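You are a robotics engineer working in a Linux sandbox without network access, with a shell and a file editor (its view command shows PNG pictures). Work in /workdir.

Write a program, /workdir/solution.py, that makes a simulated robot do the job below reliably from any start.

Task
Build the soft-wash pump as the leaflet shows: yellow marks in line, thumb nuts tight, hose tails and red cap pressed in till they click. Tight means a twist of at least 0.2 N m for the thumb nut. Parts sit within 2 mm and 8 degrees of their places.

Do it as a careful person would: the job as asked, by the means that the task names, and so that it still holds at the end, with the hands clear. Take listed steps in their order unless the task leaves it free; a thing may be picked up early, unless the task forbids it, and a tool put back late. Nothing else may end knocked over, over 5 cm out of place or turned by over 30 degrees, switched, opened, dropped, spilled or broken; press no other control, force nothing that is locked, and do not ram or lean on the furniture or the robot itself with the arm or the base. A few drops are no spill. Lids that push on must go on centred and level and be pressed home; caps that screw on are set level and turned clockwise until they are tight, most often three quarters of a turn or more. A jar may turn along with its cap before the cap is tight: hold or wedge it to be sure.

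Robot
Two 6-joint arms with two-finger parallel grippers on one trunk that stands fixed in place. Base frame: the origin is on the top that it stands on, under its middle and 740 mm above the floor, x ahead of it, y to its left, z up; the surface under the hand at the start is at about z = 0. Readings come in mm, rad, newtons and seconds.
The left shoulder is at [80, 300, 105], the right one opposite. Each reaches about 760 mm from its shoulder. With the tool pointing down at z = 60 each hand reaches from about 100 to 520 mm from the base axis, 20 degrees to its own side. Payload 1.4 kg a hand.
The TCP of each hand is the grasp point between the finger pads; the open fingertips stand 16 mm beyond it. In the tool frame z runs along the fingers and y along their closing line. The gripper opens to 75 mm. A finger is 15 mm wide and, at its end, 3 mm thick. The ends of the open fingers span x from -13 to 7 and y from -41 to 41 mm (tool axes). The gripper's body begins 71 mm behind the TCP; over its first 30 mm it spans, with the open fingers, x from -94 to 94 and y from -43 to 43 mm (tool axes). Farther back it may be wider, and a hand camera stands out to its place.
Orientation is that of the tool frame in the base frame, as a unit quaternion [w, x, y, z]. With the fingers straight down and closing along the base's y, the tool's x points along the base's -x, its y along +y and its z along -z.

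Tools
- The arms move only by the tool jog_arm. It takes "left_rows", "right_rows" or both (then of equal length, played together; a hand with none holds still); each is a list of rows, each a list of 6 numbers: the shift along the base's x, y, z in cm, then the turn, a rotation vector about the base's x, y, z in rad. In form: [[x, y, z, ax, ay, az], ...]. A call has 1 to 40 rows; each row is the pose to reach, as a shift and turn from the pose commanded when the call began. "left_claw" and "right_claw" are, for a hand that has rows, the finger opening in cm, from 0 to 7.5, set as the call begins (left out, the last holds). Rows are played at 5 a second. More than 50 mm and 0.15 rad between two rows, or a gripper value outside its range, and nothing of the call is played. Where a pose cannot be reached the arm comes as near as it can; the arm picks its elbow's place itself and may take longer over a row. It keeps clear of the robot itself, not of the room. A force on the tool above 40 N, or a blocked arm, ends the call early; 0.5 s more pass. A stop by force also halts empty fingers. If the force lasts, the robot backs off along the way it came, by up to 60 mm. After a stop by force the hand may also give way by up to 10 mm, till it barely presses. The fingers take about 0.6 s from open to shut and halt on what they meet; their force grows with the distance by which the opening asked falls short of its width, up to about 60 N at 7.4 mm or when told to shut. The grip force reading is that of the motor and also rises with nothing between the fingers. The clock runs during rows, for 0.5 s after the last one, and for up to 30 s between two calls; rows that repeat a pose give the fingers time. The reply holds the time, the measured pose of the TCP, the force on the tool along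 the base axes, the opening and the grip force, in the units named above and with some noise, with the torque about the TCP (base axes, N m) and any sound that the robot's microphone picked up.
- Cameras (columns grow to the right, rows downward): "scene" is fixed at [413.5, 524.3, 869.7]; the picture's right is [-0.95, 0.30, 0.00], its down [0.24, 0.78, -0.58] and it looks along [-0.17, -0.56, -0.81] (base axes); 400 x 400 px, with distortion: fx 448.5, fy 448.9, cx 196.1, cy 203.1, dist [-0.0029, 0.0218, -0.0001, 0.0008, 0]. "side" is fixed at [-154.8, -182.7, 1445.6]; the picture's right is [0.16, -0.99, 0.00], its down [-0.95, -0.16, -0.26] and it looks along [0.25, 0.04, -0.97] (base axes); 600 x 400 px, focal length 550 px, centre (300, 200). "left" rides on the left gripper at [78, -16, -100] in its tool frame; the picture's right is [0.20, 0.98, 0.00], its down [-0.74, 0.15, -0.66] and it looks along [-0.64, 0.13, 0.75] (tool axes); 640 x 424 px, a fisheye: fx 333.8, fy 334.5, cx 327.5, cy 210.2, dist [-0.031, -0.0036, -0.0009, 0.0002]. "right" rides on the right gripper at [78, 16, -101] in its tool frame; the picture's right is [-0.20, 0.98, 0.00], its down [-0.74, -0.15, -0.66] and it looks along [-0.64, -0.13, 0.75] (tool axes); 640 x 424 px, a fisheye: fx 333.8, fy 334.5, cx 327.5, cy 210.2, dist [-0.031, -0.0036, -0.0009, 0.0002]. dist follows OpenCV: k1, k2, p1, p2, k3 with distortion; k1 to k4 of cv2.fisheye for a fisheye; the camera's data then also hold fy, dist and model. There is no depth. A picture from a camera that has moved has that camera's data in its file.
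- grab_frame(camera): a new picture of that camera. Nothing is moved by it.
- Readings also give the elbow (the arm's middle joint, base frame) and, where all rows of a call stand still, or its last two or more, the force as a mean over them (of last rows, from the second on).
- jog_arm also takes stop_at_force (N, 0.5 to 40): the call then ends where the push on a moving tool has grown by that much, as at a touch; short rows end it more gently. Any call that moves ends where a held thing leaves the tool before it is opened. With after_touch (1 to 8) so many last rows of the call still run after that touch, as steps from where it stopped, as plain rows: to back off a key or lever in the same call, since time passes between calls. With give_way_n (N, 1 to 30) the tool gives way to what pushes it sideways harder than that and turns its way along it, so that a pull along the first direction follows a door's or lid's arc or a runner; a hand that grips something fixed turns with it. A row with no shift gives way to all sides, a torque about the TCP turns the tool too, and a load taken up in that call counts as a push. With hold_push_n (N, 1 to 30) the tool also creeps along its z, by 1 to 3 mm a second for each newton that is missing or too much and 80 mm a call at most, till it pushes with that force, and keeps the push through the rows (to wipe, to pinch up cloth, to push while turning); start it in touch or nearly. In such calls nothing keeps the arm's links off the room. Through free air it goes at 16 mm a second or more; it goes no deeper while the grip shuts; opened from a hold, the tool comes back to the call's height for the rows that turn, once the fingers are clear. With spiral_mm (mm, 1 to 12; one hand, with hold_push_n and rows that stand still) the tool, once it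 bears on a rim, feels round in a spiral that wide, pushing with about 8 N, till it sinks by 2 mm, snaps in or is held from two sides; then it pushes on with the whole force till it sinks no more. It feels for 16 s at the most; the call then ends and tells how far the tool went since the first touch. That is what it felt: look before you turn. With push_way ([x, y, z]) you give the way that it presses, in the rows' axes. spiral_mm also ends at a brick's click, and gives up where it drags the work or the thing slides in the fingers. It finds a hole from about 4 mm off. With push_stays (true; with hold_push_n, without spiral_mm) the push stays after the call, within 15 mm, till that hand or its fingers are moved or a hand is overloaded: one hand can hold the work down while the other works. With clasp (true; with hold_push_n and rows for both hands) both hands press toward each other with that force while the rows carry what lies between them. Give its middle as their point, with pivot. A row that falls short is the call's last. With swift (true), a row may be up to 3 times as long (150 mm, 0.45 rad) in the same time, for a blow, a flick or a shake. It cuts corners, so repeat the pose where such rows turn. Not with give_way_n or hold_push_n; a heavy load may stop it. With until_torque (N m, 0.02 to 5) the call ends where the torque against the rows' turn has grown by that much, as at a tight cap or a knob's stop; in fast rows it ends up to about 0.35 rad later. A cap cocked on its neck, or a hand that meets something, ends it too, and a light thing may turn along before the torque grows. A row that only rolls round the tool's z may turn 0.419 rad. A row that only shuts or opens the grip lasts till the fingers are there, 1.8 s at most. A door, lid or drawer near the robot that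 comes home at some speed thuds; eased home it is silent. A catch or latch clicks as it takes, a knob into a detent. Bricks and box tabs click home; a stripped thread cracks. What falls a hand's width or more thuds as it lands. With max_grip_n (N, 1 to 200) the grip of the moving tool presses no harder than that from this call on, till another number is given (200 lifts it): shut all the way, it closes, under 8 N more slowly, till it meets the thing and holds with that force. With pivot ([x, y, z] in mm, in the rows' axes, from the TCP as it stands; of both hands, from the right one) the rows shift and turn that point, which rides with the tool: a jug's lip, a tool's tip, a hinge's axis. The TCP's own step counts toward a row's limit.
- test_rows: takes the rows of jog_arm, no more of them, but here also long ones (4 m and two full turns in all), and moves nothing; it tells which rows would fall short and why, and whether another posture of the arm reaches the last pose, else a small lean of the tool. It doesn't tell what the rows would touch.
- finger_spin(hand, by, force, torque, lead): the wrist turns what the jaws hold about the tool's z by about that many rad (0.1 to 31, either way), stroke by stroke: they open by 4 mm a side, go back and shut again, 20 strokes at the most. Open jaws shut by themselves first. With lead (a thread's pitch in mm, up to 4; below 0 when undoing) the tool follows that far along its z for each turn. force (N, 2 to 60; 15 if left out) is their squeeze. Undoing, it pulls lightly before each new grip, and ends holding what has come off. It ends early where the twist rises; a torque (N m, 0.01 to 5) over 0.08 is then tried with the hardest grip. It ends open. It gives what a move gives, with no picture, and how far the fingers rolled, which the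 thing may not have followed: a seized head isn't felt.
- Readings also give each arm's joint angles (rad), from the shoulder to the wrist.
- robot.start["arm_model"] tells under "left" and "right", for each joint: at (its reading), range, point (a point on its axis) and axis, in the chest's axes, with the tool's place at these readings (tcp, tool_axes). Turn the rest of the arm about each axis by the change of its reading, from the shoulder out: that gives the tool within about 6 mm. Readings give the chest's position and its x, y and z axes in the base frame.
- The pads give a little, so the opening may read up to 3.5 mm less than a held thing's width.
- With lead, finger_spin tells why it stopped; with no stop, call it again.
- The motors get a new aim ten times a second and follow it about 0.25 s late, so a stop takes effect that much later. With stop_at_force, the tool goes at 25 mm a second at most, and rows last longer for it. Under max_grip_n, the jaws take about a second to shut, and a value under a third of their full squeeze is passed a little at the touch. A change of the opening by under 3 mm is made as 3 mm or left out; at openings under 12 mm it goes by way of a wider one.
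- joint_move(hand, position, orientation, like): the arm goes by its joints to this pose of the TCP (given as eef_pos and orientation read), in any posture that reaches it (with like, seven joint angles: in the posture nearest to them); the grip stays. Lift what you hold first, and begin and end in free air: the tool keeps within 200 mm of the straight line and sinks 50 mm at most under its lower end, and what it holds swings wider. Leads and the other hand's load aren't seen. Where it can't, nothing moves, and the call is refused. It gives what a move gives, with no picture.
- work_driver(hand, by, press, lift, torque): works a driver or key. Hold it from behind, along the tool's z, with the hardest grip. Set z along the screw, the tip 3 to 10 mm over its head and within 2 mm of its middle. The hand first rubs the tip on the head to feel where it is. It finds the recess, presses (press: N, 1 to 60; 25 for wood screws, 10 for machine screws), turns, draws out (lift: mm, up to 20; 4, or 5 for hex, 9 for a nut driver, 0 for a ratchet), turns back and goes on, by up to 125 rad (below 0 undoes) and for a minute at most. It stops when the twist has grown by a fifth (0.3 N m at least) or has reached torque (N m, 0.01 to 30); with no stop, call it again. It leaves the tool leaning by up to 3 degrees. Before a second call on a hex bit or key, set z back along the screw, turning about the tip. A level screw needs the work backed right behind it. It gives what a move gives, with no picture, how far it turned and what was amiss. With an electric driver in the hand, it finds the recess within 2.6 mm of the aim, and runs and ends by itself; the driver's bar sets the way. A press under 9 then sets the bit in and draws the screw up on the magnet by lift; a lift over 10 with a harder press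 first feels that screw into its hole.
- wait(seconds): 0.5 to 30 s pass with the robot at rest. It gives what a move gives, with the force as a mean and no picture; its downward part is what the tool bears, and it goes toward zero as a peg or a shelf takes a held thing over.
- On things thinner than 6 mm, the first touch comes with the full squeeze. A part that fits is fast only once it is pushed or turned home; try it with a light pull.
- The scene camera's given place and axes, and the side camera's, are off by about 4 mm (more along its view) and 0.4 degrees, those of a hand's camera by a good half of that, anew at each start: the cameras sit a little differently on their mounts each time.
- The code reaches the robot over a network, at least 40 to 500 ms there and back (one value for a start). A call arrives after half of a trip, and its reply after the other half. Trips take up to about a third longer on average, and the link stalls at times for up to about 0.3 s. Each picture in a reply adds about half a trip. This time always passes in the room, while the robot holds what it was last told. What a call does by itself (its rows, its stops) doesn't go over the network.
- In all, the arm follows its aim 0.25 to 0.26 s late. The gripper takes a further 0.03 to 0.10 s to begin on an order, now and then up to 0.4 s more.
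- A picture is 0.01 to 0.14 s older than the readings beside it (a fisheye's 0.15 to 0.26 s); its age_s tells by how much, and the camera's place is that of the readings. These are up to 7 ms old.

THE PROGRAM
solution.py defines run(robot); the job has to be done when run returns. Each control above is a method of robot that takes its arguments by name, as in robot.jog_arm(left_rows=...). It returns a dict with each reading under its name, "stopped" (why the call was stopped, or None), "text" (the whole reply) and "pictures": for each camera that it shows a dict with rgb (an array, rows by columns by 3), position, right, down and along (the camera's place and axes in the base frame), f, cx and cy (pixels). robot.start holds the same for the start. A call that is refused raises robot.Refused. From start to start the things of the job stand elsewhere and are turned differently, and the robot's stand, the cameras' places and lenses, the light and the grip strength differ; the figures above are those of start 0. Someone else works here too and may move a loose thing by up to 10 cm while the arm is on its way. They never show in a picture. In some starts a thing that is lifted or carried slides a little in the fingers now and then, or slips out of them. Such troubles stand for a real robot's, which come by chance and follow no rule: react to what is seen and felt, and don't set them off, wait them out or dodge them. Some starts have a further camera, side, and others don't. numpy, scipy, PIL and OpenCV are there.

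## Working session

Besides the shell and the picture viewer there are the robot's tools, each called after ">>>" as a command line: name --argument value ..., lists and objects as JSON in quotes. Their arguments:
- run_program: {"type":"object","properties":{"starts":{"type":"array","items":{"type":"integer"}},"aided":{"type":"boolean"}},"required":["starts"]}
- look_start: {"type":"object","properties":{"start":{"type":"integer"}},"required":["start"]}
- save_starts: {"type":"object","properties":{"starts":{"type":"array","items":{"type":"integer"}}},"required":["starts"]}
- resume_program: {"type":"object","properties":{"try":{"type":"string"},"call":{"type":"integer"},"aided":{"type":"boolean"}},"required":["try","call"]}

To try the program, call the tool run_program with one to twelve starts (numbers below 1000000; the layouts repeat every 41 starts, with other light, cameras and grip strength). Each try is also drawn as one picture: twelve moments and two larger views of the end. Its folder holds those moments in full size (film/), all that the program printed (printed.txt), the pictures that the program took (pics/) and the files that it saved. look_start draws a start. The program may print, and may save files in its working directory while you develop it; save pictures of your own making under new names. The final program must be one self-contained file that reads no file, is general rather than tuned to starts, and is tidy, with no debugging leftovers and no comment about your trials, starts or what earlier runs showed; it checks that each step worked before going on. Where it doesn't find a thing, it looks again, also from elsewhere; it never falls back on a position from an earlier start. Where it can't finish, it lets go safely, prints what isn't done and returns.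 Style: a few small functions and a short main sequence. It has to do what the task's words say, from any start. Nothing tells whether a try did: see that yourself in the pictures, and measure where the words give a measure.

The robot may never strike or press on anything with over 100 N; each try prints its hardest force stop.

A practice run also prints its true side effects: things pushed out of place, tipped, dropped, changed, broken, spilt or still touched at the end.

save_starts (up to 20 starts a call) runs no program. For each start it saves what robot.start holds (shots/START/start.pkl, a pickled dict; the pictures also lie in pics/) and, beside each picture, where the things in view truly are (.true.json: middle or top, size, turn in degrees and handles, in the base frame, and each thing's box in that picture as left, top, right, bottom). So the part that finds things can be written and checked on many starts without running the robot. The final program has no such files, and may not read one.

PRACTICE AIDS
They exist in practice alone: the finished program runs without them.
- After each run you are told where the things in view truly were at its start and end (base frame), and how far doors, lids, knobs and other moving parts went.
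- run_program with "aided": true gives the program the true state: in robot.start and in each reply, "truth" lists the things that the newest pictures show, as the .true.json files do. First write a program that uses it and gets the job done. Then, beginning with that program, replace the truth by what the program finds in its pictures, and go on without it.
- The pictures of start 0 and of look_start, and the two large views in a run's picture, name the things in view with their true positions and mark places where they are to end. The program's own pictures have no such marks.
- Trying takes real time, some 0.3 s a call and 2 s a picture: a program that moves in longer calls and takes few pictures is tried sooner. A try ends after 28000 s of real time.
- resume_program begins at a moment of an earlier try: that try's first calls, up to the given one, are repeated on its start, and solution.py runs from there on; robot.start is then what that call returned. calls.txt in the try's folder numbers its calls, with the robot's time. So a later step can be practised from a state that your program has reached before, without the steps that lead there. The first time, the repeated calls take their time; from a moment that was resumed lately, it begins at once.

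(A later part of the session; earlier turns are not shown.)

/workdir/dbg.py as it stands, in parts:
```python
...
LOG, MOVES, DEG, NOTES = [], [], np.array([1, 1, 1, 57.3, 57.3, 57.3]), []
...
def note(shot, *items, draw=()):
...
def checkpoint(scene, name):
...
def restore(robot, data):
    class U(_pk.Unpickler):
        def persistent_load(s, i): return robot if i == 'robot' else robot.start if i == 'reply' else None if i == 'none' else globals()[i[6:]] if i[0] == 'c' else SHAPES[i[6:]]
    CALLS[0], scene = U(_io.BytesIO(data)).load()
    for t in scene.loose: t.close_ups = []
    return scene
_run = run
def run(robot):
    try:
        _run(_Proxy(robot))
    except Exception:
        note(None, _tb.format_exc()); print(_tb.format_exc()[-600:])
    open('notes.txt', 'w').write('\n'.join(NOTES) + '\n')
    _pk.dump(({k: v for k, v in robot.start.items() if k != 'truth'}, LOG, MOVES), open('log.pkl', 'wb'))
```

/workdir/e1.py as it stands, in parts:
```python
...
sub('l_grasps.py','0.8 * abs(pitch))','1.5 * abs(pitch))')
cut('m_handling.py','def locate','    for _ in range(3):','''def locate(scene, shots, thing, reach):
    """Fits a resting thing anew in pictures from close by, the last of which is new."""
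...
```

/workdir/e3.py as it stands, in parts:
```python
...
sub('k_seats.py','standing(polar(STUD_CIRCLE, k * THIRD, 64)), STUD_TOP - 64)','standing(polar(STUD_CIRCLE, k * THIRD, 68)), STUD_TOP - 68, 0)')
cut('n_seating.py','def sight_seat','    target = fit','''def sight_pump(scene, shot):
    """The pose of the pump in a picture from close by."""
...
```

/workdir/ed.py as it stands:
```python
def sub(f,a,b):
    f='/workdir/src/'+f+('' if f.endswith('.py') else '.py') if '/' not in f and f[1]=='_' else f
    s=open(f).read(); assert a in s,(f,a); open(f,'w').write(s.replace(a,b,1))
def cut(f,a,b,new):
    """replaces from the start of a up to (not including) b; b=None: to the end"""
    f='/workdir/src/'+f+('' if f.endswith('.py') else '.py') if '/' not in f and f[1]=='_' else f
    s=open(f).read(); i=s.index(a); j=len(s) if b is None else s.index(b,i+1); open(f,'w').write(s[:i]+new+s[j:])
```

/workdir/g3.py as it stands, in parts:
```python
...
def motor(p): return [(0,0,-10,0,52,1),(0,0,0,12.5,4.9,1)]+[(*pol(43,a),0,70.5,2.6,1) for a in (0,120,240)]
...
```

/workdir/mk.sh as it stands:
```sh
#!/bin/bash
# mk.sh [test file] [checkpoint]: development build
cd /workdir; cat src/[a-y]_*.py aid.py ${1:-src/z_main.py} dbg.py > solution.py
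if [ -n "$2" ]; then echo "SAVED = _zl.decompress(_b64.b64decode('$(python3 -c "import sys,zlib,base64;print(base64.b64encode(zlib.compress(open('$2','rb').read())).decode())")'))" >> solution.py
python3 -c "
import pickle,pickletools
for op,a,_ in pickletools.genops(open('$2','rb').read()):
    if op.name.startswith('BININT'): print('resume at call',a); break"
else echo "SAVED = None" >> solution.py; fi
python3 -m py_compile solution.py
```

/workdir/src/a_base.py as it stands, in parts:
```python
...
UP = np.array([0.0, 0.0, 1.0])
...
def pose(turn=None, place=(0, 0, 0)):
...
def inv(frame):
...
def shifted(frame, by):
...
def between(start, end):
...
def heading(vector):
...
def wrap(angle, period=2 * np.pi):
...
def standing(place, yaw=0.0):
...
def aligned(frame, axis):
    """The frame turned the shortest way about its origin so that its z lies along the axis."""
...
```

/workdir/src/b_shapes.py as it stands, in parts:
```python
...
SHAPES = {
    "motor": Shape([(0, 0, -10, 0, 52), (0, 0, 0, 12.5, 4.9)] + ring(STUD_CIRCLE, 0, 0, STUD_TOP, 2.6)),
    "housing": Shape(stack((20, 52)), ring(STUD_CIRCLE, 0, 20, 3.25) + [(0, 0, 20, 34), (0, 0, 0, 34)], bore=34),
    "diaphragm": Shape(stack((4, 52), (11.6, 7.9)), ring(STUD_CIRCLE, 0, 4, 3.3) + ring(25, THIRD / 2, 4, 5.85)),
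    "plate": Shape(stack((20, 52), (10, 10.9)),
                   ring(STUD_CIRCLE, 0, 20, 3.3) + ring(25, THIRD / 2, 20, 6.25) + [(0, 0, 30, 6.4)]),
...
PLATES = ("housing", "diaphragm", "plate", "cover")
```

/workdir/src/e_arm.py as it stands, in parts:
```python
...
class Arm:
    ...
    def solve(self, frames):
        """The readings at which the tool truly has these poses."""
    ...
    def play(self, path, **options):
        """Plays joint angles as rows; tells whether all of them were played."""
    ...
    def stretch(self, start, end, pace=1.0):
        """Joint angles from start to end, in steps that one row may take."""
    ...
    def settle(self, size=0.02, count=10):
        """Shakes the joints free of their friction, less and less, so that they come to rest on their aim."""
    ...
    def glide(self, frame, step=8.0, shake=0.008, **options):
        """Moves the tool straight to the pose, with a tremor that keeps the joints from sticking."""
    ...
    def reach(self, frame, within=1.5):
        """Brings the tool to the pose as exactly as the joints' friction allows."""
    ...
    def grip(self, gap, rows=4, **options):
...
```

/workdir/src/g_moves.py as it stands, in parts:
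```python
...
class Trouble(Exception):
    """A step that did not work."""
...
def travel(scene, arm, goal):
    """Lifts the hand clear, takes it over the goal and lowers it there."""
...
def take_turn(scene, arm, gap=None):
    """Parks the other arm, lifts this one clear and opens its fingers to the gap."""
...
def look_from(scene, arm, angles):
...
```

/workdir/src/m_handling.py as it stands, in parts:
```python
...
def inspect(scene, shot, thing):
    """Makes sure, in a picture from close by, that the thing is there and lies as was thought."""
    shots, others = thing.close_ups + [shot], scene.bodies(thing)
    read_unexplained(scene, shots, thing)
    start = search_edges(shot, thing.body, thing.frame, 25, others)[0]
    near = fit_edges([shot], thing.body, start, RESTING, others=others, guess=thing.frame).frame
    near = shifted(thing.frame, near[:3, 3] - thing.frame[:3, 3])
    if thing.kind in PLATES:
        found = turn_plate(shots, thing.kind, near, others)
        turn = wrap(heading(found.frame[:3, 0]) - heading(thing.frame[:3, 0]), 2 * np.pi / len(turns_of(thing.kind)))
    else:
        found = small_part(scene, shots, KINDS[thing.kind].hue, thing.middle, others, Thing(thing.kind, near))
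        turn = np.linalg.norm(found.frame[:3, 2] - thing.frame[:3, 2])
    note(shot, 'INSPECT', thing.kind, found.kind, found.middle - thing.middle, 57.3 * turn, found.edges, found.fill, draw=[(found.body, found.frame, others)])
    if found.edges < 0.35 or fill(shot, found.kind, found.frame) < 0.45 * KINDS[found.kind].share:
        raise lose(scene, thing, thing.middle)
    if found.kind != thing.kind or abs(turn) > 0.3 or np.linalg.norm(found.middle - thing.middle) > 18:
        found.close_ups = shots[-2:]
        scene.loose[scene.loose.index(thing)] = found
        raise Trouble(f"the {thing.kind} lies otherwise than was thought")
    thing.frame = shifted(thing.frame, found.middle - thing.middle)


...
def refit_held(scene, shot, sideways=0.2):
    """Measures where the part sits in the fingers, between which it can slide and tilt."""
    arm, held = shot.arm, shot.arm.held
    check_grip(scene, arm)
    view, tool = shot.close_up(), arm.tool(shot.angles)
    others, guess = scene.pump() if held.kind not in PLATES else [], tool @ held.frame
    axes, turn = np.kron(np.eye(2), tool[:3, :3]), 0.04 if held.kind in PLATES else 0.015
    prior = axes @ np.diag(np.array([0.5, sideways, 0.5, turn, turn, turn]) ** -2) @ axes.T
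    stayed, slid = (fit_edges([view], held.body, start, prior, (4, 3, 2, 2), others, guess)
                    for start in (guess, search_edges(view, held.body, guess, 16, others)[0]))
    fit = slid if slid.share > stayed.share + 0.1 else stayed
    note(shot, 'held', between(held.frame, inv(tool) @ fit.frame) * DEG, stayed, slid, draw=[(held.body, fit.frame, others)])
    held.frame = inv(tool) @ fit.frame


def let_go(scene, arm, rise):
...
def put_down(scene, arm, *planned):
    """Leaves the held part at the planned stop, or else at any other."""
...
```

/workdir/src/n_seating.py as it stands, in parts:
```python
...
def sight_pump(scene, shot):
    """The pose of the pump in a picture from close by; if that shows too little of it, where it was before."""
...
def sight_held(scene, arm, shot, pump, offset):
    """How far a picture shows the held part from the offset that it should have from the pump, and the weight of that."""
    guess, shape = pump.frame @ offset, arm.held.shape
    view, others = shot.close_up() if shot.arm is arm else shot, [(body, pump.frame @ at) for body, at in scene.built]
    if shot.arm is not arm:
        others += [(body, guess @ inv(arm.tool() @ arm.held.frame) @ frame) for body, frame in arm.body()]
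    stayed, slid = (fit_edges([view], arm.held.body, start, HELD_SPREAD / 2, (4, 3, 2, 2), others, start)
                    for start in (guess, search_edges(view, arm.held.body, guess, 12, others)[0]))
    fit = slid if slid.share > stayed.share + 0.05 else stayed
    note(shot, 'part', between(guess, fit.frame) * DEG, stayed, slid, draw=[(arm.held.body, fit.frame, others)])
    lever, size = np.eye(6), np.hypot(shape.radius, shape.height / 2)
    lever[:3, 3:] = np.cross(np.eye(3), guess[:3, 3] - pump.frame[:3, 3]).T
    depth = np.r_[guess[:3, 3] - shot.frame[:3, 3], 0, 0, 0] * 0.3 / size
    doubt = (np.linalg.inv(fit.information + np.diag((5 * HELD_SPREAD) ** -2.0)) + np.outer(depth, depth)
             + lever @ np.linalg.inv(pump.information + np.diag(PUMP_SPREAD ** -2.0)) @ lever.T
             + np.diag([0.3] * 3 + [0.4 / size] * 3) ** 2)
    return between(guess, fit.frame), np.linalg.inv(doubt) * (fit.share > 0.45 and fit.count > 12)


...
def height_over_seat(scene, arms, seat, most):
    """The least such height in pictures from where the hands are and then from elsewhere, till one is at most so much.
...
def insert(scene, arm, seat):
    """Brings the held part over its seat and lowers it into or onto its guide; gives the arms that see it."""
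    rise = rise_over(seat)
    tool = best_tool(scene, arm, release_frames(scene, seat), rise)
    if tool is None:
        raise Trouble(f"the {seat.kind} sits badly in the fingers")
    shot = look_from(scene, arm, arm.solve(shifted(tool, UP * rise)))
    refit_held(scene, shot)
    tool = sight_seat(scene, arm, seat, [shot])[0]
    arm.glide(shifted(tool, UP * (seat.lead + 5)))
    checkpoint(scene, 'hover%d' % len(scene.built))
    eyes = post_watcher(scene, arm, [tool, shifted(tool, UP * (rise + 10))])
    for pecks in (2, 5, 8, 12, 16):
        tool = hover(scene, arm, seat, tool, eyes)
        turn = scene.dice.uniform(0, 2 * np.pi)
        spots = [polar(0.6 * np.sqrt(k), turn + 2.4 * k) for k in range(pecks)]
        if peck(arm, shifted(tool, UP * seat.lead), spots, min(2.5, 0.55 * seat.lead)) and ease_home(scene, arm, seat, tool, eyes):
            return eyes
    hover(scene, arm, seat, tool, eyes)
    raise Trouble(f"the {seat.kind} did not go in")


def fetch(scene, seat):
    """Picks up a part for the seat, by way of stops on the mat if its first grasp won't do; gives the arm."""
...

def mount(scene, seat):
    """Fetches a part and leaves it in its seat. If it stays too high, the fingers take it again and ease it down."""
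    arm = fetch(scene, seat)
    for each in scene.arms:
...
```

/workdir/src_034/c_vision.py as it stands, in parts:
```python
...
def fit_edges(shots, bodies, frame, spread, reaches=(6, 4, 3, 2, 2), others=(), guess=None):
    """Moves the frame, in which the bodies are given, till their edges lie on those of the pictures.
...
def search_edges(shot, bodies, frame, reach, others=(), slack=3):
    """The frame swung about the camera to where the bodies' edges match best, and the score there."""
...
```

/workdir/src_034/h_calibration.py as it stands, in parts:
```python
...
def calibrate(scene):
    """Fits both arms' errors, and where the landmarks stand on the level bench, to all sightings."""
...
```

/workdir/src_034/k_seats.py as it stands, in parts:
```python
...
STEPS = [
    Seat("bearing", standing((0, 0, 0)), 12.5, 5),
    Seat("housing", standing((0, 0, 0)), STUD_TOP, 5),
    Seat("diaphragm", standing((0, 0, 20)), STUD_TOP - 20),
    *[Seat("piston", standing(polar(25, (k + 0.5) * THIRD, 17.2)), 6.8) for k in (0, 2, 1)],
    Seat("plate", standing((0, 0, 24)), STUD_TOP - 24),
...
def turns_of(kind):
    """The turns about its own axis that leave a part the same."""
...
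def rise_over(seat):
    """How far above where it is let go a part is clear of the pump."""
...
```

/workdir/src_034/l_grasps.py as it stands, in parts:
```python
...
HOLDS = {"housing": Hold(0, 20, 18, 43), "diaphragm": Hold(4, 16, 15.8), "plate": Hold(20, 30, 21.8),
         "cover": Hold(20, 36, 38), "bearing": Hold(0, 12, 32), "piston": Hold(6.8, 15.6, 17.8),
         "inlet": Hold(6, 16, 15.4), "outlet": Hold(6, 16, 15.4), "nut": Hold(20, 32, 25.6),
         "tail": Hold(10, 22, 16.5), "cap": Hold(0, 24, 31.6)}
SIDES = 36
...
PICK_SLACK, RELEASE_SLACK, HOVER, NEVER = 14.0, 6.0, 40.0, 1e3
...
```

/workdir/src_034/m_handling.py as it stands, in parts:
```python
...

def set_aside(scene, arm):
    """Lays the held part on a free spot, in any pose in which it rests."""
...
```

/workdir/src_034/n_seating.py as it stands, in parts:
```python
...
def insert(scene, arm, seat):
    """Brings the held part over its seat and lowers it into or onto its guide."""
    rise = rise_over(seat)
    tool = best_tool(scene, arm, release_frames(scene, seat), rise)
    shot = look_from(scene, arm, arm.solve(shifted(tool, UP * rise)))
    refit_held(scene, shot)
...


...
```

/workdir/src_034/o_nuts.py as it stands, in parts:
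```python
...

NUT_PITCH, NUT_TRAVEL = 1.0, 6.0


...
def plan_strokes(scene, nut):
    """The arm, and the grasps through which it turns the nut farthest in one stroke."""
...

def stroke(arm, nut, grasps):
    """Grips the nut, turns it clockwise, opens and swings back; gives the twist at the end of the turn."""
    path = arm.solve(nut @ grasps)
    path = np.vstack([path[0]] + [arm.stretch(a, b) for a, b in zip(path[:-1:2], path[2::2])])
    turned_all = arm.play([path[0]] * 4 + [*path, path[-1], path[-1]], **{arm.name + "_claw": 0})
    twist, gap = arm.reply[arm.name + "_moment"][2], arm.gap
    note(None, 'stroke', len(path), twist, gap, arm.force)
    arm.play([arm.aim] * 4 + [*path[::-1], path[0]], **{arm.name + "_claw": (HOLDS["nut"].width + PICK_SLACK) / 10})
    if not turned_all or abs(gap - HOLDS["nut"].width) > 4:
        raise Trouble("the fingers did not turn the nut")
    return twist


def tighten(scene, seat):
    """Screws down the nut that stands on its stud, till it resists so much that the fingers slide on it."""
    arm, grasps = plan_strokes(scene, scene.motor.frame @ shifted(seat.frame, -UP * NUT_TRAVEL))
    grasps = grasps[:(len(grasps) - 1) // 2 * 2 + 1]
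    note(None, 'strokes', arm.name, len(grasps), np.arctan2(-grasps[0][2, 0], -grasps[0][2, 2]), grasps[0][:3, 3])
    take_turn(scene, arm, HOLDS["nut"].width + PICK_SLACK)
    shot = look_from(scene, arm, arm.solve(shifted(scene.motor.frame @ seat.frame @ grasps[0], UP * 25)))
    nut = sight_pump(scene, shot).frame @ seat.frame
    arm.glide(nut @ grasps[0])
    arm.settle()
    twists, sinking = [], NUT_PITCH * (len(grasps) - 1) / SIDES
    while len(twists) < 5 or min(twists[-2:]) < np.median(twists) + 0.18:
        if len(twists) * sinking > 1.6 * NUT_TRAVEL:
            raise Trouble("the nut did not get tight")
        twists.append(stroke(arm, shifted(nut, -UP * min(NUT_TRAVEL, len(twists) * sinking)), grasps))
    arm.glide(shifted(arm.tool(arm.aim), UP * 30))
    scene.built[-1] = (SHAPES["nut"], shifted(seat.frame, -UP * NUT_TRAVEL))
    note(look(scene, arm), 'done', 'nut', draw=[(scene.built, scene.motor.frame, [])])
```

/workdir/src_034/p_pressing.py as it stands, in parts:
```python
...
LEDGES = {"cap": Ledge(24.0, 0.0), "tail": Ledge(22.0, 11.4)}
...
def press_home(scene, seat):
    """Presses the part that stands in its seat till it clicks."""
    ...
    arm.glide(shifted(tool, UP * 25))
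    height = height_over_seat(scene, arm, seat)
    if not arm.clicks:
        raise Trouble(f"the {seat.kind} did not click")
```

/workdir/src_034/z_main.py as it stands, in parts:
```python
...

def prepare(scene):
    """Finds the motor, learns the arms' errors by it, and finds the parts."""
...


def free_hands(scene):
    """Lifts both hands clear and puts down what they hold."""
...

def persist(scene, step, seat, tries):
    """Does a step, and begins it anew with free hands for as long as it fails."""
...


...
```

```bash
cd /workdir && python3 - <<'E'
from ed import *
sub('n_seating','''lowers it into or onto its guide; gives the arms that see it."""''','''lowers it into or onto its guide; gives the arms that see it."""''')
cut('n_seating','def mount(',None,'''def take_back(scene, arm, seat, held, tool):
    """Grips a part that is stuck in its guide as it was gripped before, and draws it out."""
    take_turn(scene, arm, held.width + RELEASE_SLACK + 1)
    travel(scene, arm, arm.solve(shifted(tool, UP * rise_over(seat))))
    arm.settle()
    arm.reach(tool)
    arm.grip(0)
    arm.held = held
    scene.built.pop()
    arm.glide(shifted(tool, UP * rise_over(seat)), 4)


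def mount(scene, seat):
    """Fetches a part and leaves it in its seat."""
    arm = fetch(scene, seat)
    most = 1.8 + (seat.slide if seat.kind in LEDGES else 0)
    for _ in range(3):
        for each in scene.arms:
            each.clicks = 0
        eyes, tool = insert(scene, arm, seat)
        held = arm.held
        let_go(scene, arm, rise_over(seat) + 5)
        scene.built.append((held.shape, seat.frame))
        height = height_over_seat(scene, eyes[::-1], seat, most)
        if height <= most:
            return calibrate(scene)
        note(None, 'NOT SEATED', height)
        take_back(scene, arm, seat, held, shifted(tool, UP * height))
    raise Trouble(f"the {seat.kind} does not go down")
''')
sub('n_seating','''into or onto its guide; gives the arms that see it."""''','''into or onto its guide.

    Gives the arms whose cameras see it, and the tool pose at which it is home.
    """''')
sub('n_seating','            return eyes\n','            return eyes, tool\n')
cut('o_nuts','def stroke(',None,'''def stroke(arm, nut, grasps):
    """Grips the nut, turns it clockwise, opens and swings back; gives the twist at the end of the turn, or None."""
    path = arm.solve(nut @ grasps)
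    path = np.vstack([path[0]] + [arm.stretch(a, b) for a, b in zip(path[:-1:2], path[2::2])])
    turned_all = arm.play([path[0]] * 4 + [*path, path[-1], path[-1]], **{arm.name + "_claw": 0})
    twist, gap = arm.reply[arm.name + "_moment"][2], arm.gap
    note(None, 'stroke', len(path), twist, gap, arm.force)
    arm.play([arm.aim] * 4 + [*path[::-1], path[0]], **{arm.name + "_claw": (HOLDS["nut"].width + PICK_SLACK) / 10})
    return twist if turned_all and abs(gap - HOLDS["nut"].width) < 4 else None


def tighten(scene, seat):
    """Screws down the nut that stands on its stud, till it resists so much that the fingers slide on it."""
    home = seat._replace(frame=shifted(seat.frame, -UP * NUT_TRAVEL))
    arm, grasps = plan_strokes(scene, scene.motor.frame @ home.frame)
    grasps = grasps[:(len(grasps) - 1) // 2 * 2 + 1]
    note(None, 'strokes', arm.name, len(grasps), np.arctan2(-grasps[0][2, 0], -grasps[0][2, 2]), grasps[0][:3, 3])
    take_turn(scene, arm, HOLDS["nut"].width + PICK_SLACK)
    shot = look_from(scene, arm, arm.solve(shifted(scene.motor.frame @ seat.frame @ grasps[0], UP * 25)))
    nut = sight_pump(scene, shot).frame @ seat.frame
    arm.glide(nut @ grasps[0])
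    arm.settle()
    twists, tight = [], False
    for sunk in np.arange(0, 1.5 * NUT_TRAVEL, NUT_PITCH * (len(grasps) - 1) / SIDES):
        twists.append(stroke(arm, shifted(nut, -UP * min(NUT_TRAVEL, sunk)), grasps))
        if twists[-1] is None:
            break
        tight = len(twists) > 2 and min(twists[-3:]) > min(np.median(twists), FREE_TWIST) + 0.1
        if tight:
            break
    if tight: probe_torque(arm, shifted(nut, -UP * NUT_TRAVEL), grasps, (0.3, 0.42, 0.55)[scene.done % 3])
    arm.glide(shifted(arm.tool(arm.aim), UP * 30))
    scene.built[-1] = (SHAPES["nut"], home.frame)
    if height_over_seat(scene, [arm], home, 1.5) > 1.5 or not tight:
        raise Trouble("the nut did not get tight")
''')
sub('o_nuts','NUT_PITCH, NUT_TRAVEL = 1.0, 6.0','NUT_PITCH, NUT_TRAVEL = 1.0, 6.0\nFREE_TWIST = 0.12  # the most that the joints\' friction shows while the nut runs free, in N m')
sub('p_pressing','''    height = height_over_seat(scene, arm, seat)
    if not arm.clicks:''','''    if height_over_seat(scene, [arm], seat, 1.5) > 1.5 or not arm.clicks:''')
sub('z_main','''            set_aside(scene, arm)''','''            put_down(scene, arm)''')
cut('z_main','def persist(','def run(','''def add_part(scene, seat):
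    """Takes a step of the leaflet on from where it stands."""
    if len(scene.built) == scene.done + 1:
        mount(scene, seat)
    if seat.kind == "nut":
        tighten(scene, seat)
    elif seat.kind in LEDGES:
        press_home(scene, seat)


def persist(scene, seat):
    """Does a step, and begins it anew with free hands for as long as it fails."""
    for attempt in range(10):
        try:
            if attempt:
                free_hands(scene)
            return add_part(scene, seat)
        except (Trouble, scene.robot.Refused) as trouble:
            note(None, 'TROUBLE', trouble)
            print(f"Trying again: {trouble}")
    raise Trouble(f"the {seat.kind} failed too often")


def build(scene):
    for seat in STEPS[scene.done:]:
        persist(scene, seat)
        scene.done += 1
        checkpoint(scene, scene.done)


''')
sub('dbg.py','    for t in scene.loose: t.close_ups = []','    for t in scene.loose: t.close_ups = []; t.tried = []')
open('dbg.py','a').write('''def probe_torque(arm, nut, grasps, limit):
    path = arm.solve(nut @ grasps)
    path = np.vstack([path[0]] + [arm.stretch(a, b) for a, b in zip(path[:-1:2], path[2::2])])
    arm.play([path[0]] * 4, **{arm.name + "_claw": 0})
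    r = arm.play([*path[1:], path[-1]], until_torque=limit)
    note(None, 'PROBE', limit, r, arm.reply['stopped'], arm.reply[arm.name + '_moment'], len(path), np.abs(path - arm.angles).max(1).argmin())
    arm.grip(39.6); note(None, 'after', (arm.angles - arm.aim) * 1000); arm.settle(); note(None, 'after', (arm.angles - arm.aim) * 1000)
''')
E
cat src/p_pressing.py | tail -22; grep -n "set_aside\|failed_grasps\|\.force\b" src/*.py | grep -v note | cut -c1-120
```

```text
def press_home(scene, seat):
    """Presses the part that stands in its seat till it clicks."""
    if any(arm.clicks for arm in scene.arms):
        return
    ledge, start = LEDGES[seat.kind], shifted(seat.frame, UP * seat.slide)
    arm, at = plan_press(scene, seat.kind, scene.motor.frame @ start)
    note(None, 'PRESS', arm.name, np.arctan2(-at[2, 0], -at[2, 2]))
    take_turn(scene, arm, ledge.width + 10)
    shot = look_from(scene, arm, arm.solve(shifted(scene.motor.frame @ start @ at, UP * 25)))
    tool = sight_pump(scene, shot).frame @ start @ at
    arm.glide(shifted(tool, 4 * UP), 4)
    arm.settle(0.012, 8)
    tool = sight_pump(scene, look(scene, arm)).frame @ start @ at
    arm.reach(tool)
    arm.grip(0)
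    bear_down(arm, tool, apply(inv(at), UP * ledge.height))
    arm.grip(ledge.width + 10)
    arm.glide(shifted(tool, UP * 25))
    if height_over_seat(scene, [arm], seat, 1.5) > 1.5 or not arm.clicks:
        raise Trouble(f"the {seat.kind} did not click")
src/e_arm.py:60:        self.force = np.array(reply[self.name + "_wrist_force"])
```

```bash
cd /workdir && python3 - <<'E'
from ed import *
sub('n_seating','''    stayed, slid = (fit_edges([view], arm.held.body, start, HELD_SPREAD / 2, (4, 3, 2, 2), others, start)
                    for start in (guess, search_edges(view, arm.held.body, guess, 12, others)[0]))''','''    found = pose(guess[:3, :3], search_edges(view, arm.held.body, guess, 12, others)[0][:3, 3])
    stayed, slid = (fit_edges([view], arm.held.body, start, HELD_SPREAD / 2, (4, 3, 2, 2), others) for start in (guess, found))''')
E
cat > mkt.sh <<'E'
#!/bin/bash
# mkt.sh checkpoint steps
cd /workdir; sed "s/STEPS\[scene.done:\]:/STEPS[scene.done:scene.done+$2]:/" src/z_main.py > t.py; ./mk.sh t.py $1
E
chmod +x mkt.sh; ./mkt.sh runs/034_start123/cp_1.pkl 3; grep CHECKPOINT runs/034_start123/notes.txt | head -4
```

```text
resume at call 145
c114 CHECKPOINT 0
c136 CHECKPOINT hover1
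c145 CHECKPOINT 1
c168 CHECKPOINT hover2
```

>>> resume_program --try "034_start123" --call 145

```text
start 123: the program ran to its end; ended at 3046 s after 1000 calls; force stops 0; side effects: none; picture: runs/035_start123/film.png
truly, at the start (base frame, mm): cam bearing middle [169.0, -188.0, 6.0], turned 81.0 degrees; drive housing middle [132.0, -71.0, 10.0], turned -18.0 degrees; diaphragm plate middle [184.0, 131.0, 8.0], turned -32.0 degrees; diaphragm piston middle [439.0, -160.0, 8.0], turned -177.0 degrees; inlet valve middle [90.0, -172.0, 8.0], turned -23.0 degrees; diaphragm piston middle [249.0, -56.0, 8.0], turned -21.0 degrees; inlet valve middle [205.0, -330.0, 8.0], turned 149.0 degrees; diaphragm piston middle [297.0, -492.0, 8.0], turned 52.0 degrees; inlet valve middle [218.0, -169.0, 8.0], turned 17.0 degrees; valve plate middle [419.0, 39.0, 15.0], turned -80.0 degrees; outlet valve middle [290.0, 22.0, 8.0], turned 2.0 degrees; pump cover middle [357.0, 222.0, 22.0], turned 23.0 degrees; thumb nut middle [385.0, -214.0, 13.0], turned -133.0 degrees; thumb nut middle [114.0, -223.0, 13.0], turned 93.0 degrees; thumb nut middle [303.0, -468.0, 13.0], turned -104.0 degrees; hose tail middle [530.0, -379.0, 8.0], turned 0.0 degrees
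truly, at the end (base frame, mm): cam bearing middle [356.0, -115.0, 108.0], turned 104.0 degrees; drive housing middle [155.0, -15.0, 10.0], turned -20.0 degrees; diaphragm plate middle [184.0, 131.0, 8.0], turned -32.0 degrees; diaphragm piston middle [439.0, -160.0, 8.0], turned -177.0 degrees; inlet valve middle [90.0, -172.0, 8.0], turned -23.0 degrees; diaphragm piston middle [249.0, -56.0, 8.0], turned -21.0 degrees; inlet valve middle [205.0, -330.0, 8.0], turned 149.0 degrees; diaphragm piston middle [297.0, -492.0, 8.0], turned 52.0 degrees; inlet valve middle [218.0, -169.0, 8.0], turned 17.0 degrees; valve plate middle [419.0, 39.0, 15.0], turned -80.0 degrees; outlet valve middle [290.0, 22.0, 8.0], turned 2.0 degrees; pump cover middle [357.0, 222.0, 22.0], turned 23.0 degrees; thumb nut middle [385.0, -214.0, 13.0], turned -133.0 degrees; thumb nut middle [114.0, -223.0, 13.0], turned 93.0 degrees; thumb nut middle [303.0, -468.0, 13.0], turned -104.0 degrees; hose tail middle [530.0, -379.0, 8.0], turned 0.0 degrees
Trying again: the housing did not go in
Trying again: the housing did not go in
Trying again: the housing did not go in
Trying again: the housing did not go in
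Trying again: the housing did not go in
Trying again: the housing did not go in
Trying again: the housing did not go in
Trying again: the housing did not go in
Trying again: the housing did not go in
Trying again: the housing did not go in
Stopped, as the housing failed too often. Not done: housing, diaphragm, piston, piston, piston, plate, inlet, inlet, inlet, outlet, cover, nut, nut, nut, cap, tail, tail
```

```bash
cd /workdir; head -42 runs/035_start123/notes.txt | cut -c1-190; python3 show.py 035_start123 4-9 -c 300 -s 1.4
```

```text
c146 cost 1.84 0.34 0.50
c146 PLAN housing right [126.3 -73.1  10. ] None
c152 #0 INSPECT housing housing [-0.4  0.2  1.2] 8.39 0.96 0.68
c152 #0 locate housing [ 0.   0.1 -0.   0.2 -0.1 -0.3] sh 0.82/336
c155 #1 locate housing [ 0.1 -0.1  0.1 -0.1  0.   0.2] sh 0.82/667
c156 miss [-0.4 -1.2 -2.2 -0.3  0.  -0. ]
c158 miss [-1.4 -0.3 -0.5 -0.1  0.   0.3]
c160 miss [ 0.1 -0.1  0.4 -0.  -0.   0.2]
c161 #2 locate housing [-0.   0.1 -0.1  0.1  0.   0. ] sh 0.68/987
c162 gap 18.90 18 60.60
c164 #3 held [ 0.4 -1.2 -0.1 -0.  -0.   0.1] sh 0.81/305 sh 0.81/305
c164 best tool 0.40
c167 #4 held [-0.1  0.  -0.  -0.1 -0.1  0.1] sh 0.81/305 sh 0.81/305
c167 #4 pump [ 0.1 -2.   0.2  0.1 -0.4 -0.4] sh 0.67/295
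c167 #4 part [ 0.  0. -0. -0. -0.  0.] sh 0.81/305 sh 0.81/305
c167 #4 OFFSET housing [-2.3  0.2  2.7] [-0.6  1.8  0.3] step [ 0.  0. -0. -0. -0.  0.] [ 0.4  0.6 -2.2]
c168 CHECKPOINT hover2
c169 WATCH 72 [13.6 13.1 12.8]
c175 #5 pump [ 0.  -1.7 -0.7  0.1 -0.4 -0.4] sh 0.73/333
c175 #6 pump [ 0.6 -1.  -2.  -0.5 -0.4  0.6] sh 0.74/345
c175 #5 part [ 0.   0.   0.1  0.1 -0.1  0.1] sh 0.81/305 sh 0.81/305
c175 #6 part [ 0.8  0.3  0.6  0.4  0.  -0.1] sh 0.86/310 sh 0.87/310
c175 #5 OFFSET housing [ 0.2 -2.   4.9] [ 0.   0.2 -0.2] step [ 0.5 -0.1 -0.   0.2  0.  -0. ] [ 1.1  1.1 -0.7]
c176 peck [ 0.7 -0.4  1.4] [-0. -0.  0.] [-1.7 -1.1  1.9]
c177 peck [ 0.7 -0.8  1.6] [0.5 0.3 0. ] [0.6 1.2 1.3]
c181 #7 pump [ 0.  -1.3 -0.9  0.  -0.2 -0.3] sh 0.72/342
c181 #8 pump [ 1.4  0.6  0.3 -0.4 -0.4  0.2] sh 0.80/329
c181 #7 part [-0.5  0.1  0.2  0.  -0.1  0. ] sh 0.81/305 sh 0.81/305
c181 #8 part [-0.1 -0.5 -1.6  0.3  0.2  0.1] sh 0.85/313 sh 0.85/313
c181 #7 OFFSET housing [-0.1 -1.5  5.1] [ 0.2 -0.1  0. ] step [ 0.1  0.1 -0.3  0.2  0.   0.1] [ 0.1  0.  -1.6]
c182 peck [ 1.5 -0.3  1.4] [ 0. -0.  0.] [0.9 1.4 3.1]
c183 peck [0.4 0.8 1.1] [0.3 0.5 0. ] [1.1 0.9 4.4]
c184 peck [-0.7  0.   1.1] [-0.8 -0.3  0. ] [-1.1 -0.5  1.9]
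c185 peck [ 1.3 -0.2  1.3] [ 1.  -0.3  0. ] [-1.5 -1.  -0.6]
c186 peck [-0.6 -0.1  1.1] [-0.6  1.1  0. ] [0.7 2.  3.6]
c190 #9 pump [-0.2 -1.2 -0.5  0.1 -0.3 -0.3] sh 0.71/349
c190 #10 pump [ 1.2  0.6 -0.6 -0.3 -0.4  0. ] sh 0.78/311
c190 #9 part [-0.6  0.1  0.6  0.1 -0.2  0. ] sh 0.84/305 sh 0.84/305
c190 #10 part [-0.6 -0.5 -0.6  0.3 -0.1  0.2] sh 0.85/311 sh 0.85/311
c190 #9 OFFSET housing [0.6 0.1 5.6] [-0.  -0.2  0. ] step [-0.4  0.1  0.4  0.2 -0.1  0.1] [ 0.9 -0.2 -1.2]
c191 peck [0.7 0.2 1.2] [ 0. -0.  0.] [ 0.  -0.2  1. ]
c192 peck [-0.6  0.1  1.1] [-0.4  0.5  0. ] [1.  1.1 4. ]
```

View /workdir/v/a.png

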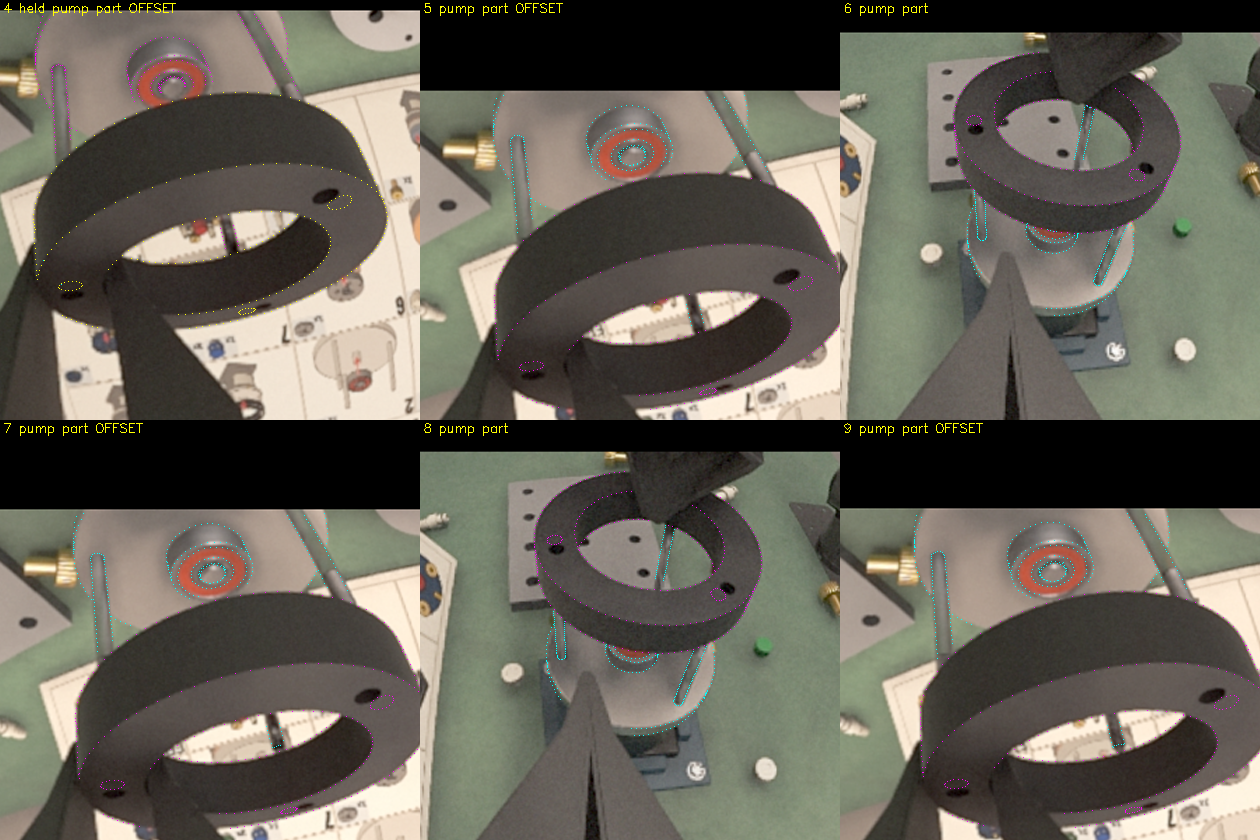

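```bash
cd /workdir && python3 - <<'E'
from ed import *
sub('m_handling','''        turn = wrap(heading(found.frame[:3, 0]) - heading(thing.frame[:3, 0]), 2 * np.pi / len(turns_of(thing.kind)))
''','''        near = min(found.frame @ turns_of(thing.kind), key=lambda frame: np.linalg.norm(between(thing.frame, frame)[3:]))
''')
sub('m_handling','''        turn = np.linalg.norm(found.frame[:3, 2] - thing.frame[:3, 2])
''','''        near = aligned(pose(thing.frame[:3, :3], found.frame[:3, 3]), found.frame[:3, 2])
    turn = np.linalg.norm(between(thing.frame, near)[3:])
''')
sub('m_handling','abs(turn) > 0.3 or','turn > 0.22 or')
sub('m_handling','    thing.frame = shifted(thing.frame, found.middle - thing.middle)\n','    thing.frame = near\n')
cut('m_handling','    stayed, slid = (fit_edges([view], held.body','    held.frame = inv(tool) @ fit.frame','''    starts = [guess, search_edges(view, held.body, guess, 16, others)[0]]
    starts += [guess @ standing((0, 0, 0), yaw) for yaw in (-0.2, -0.1, 0.1, 0.2) if held.kind in PLATES]
    fits = [fit_edges([view], held.body, start, prior, (4, 3, 2, 2), others, guess) for start in starts]
    fit = max(fits, key=lambda fit: fit.share + (fit is fits[0]) * (0.03 if held.kind in PLATES else 0.1))
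    note(shot, 'held', between(held.frame, inv(tool) @ fit.frame) * DEG, *fits, draw=[(held.body, fit.frame, others)])
''')
sub('n_seating','(2, 5, 8, 12, 16)','(2, 5, 8, 12)')
sub('z_main','range(10)','range(TRIES)')
sub('z_main','def prepare(','TRIES = 10\n\n\ndef prepare(')
open('dbg.py','a').write('TRIES = 5\n')
E
./mk.sh
```

```text
(no output)
```

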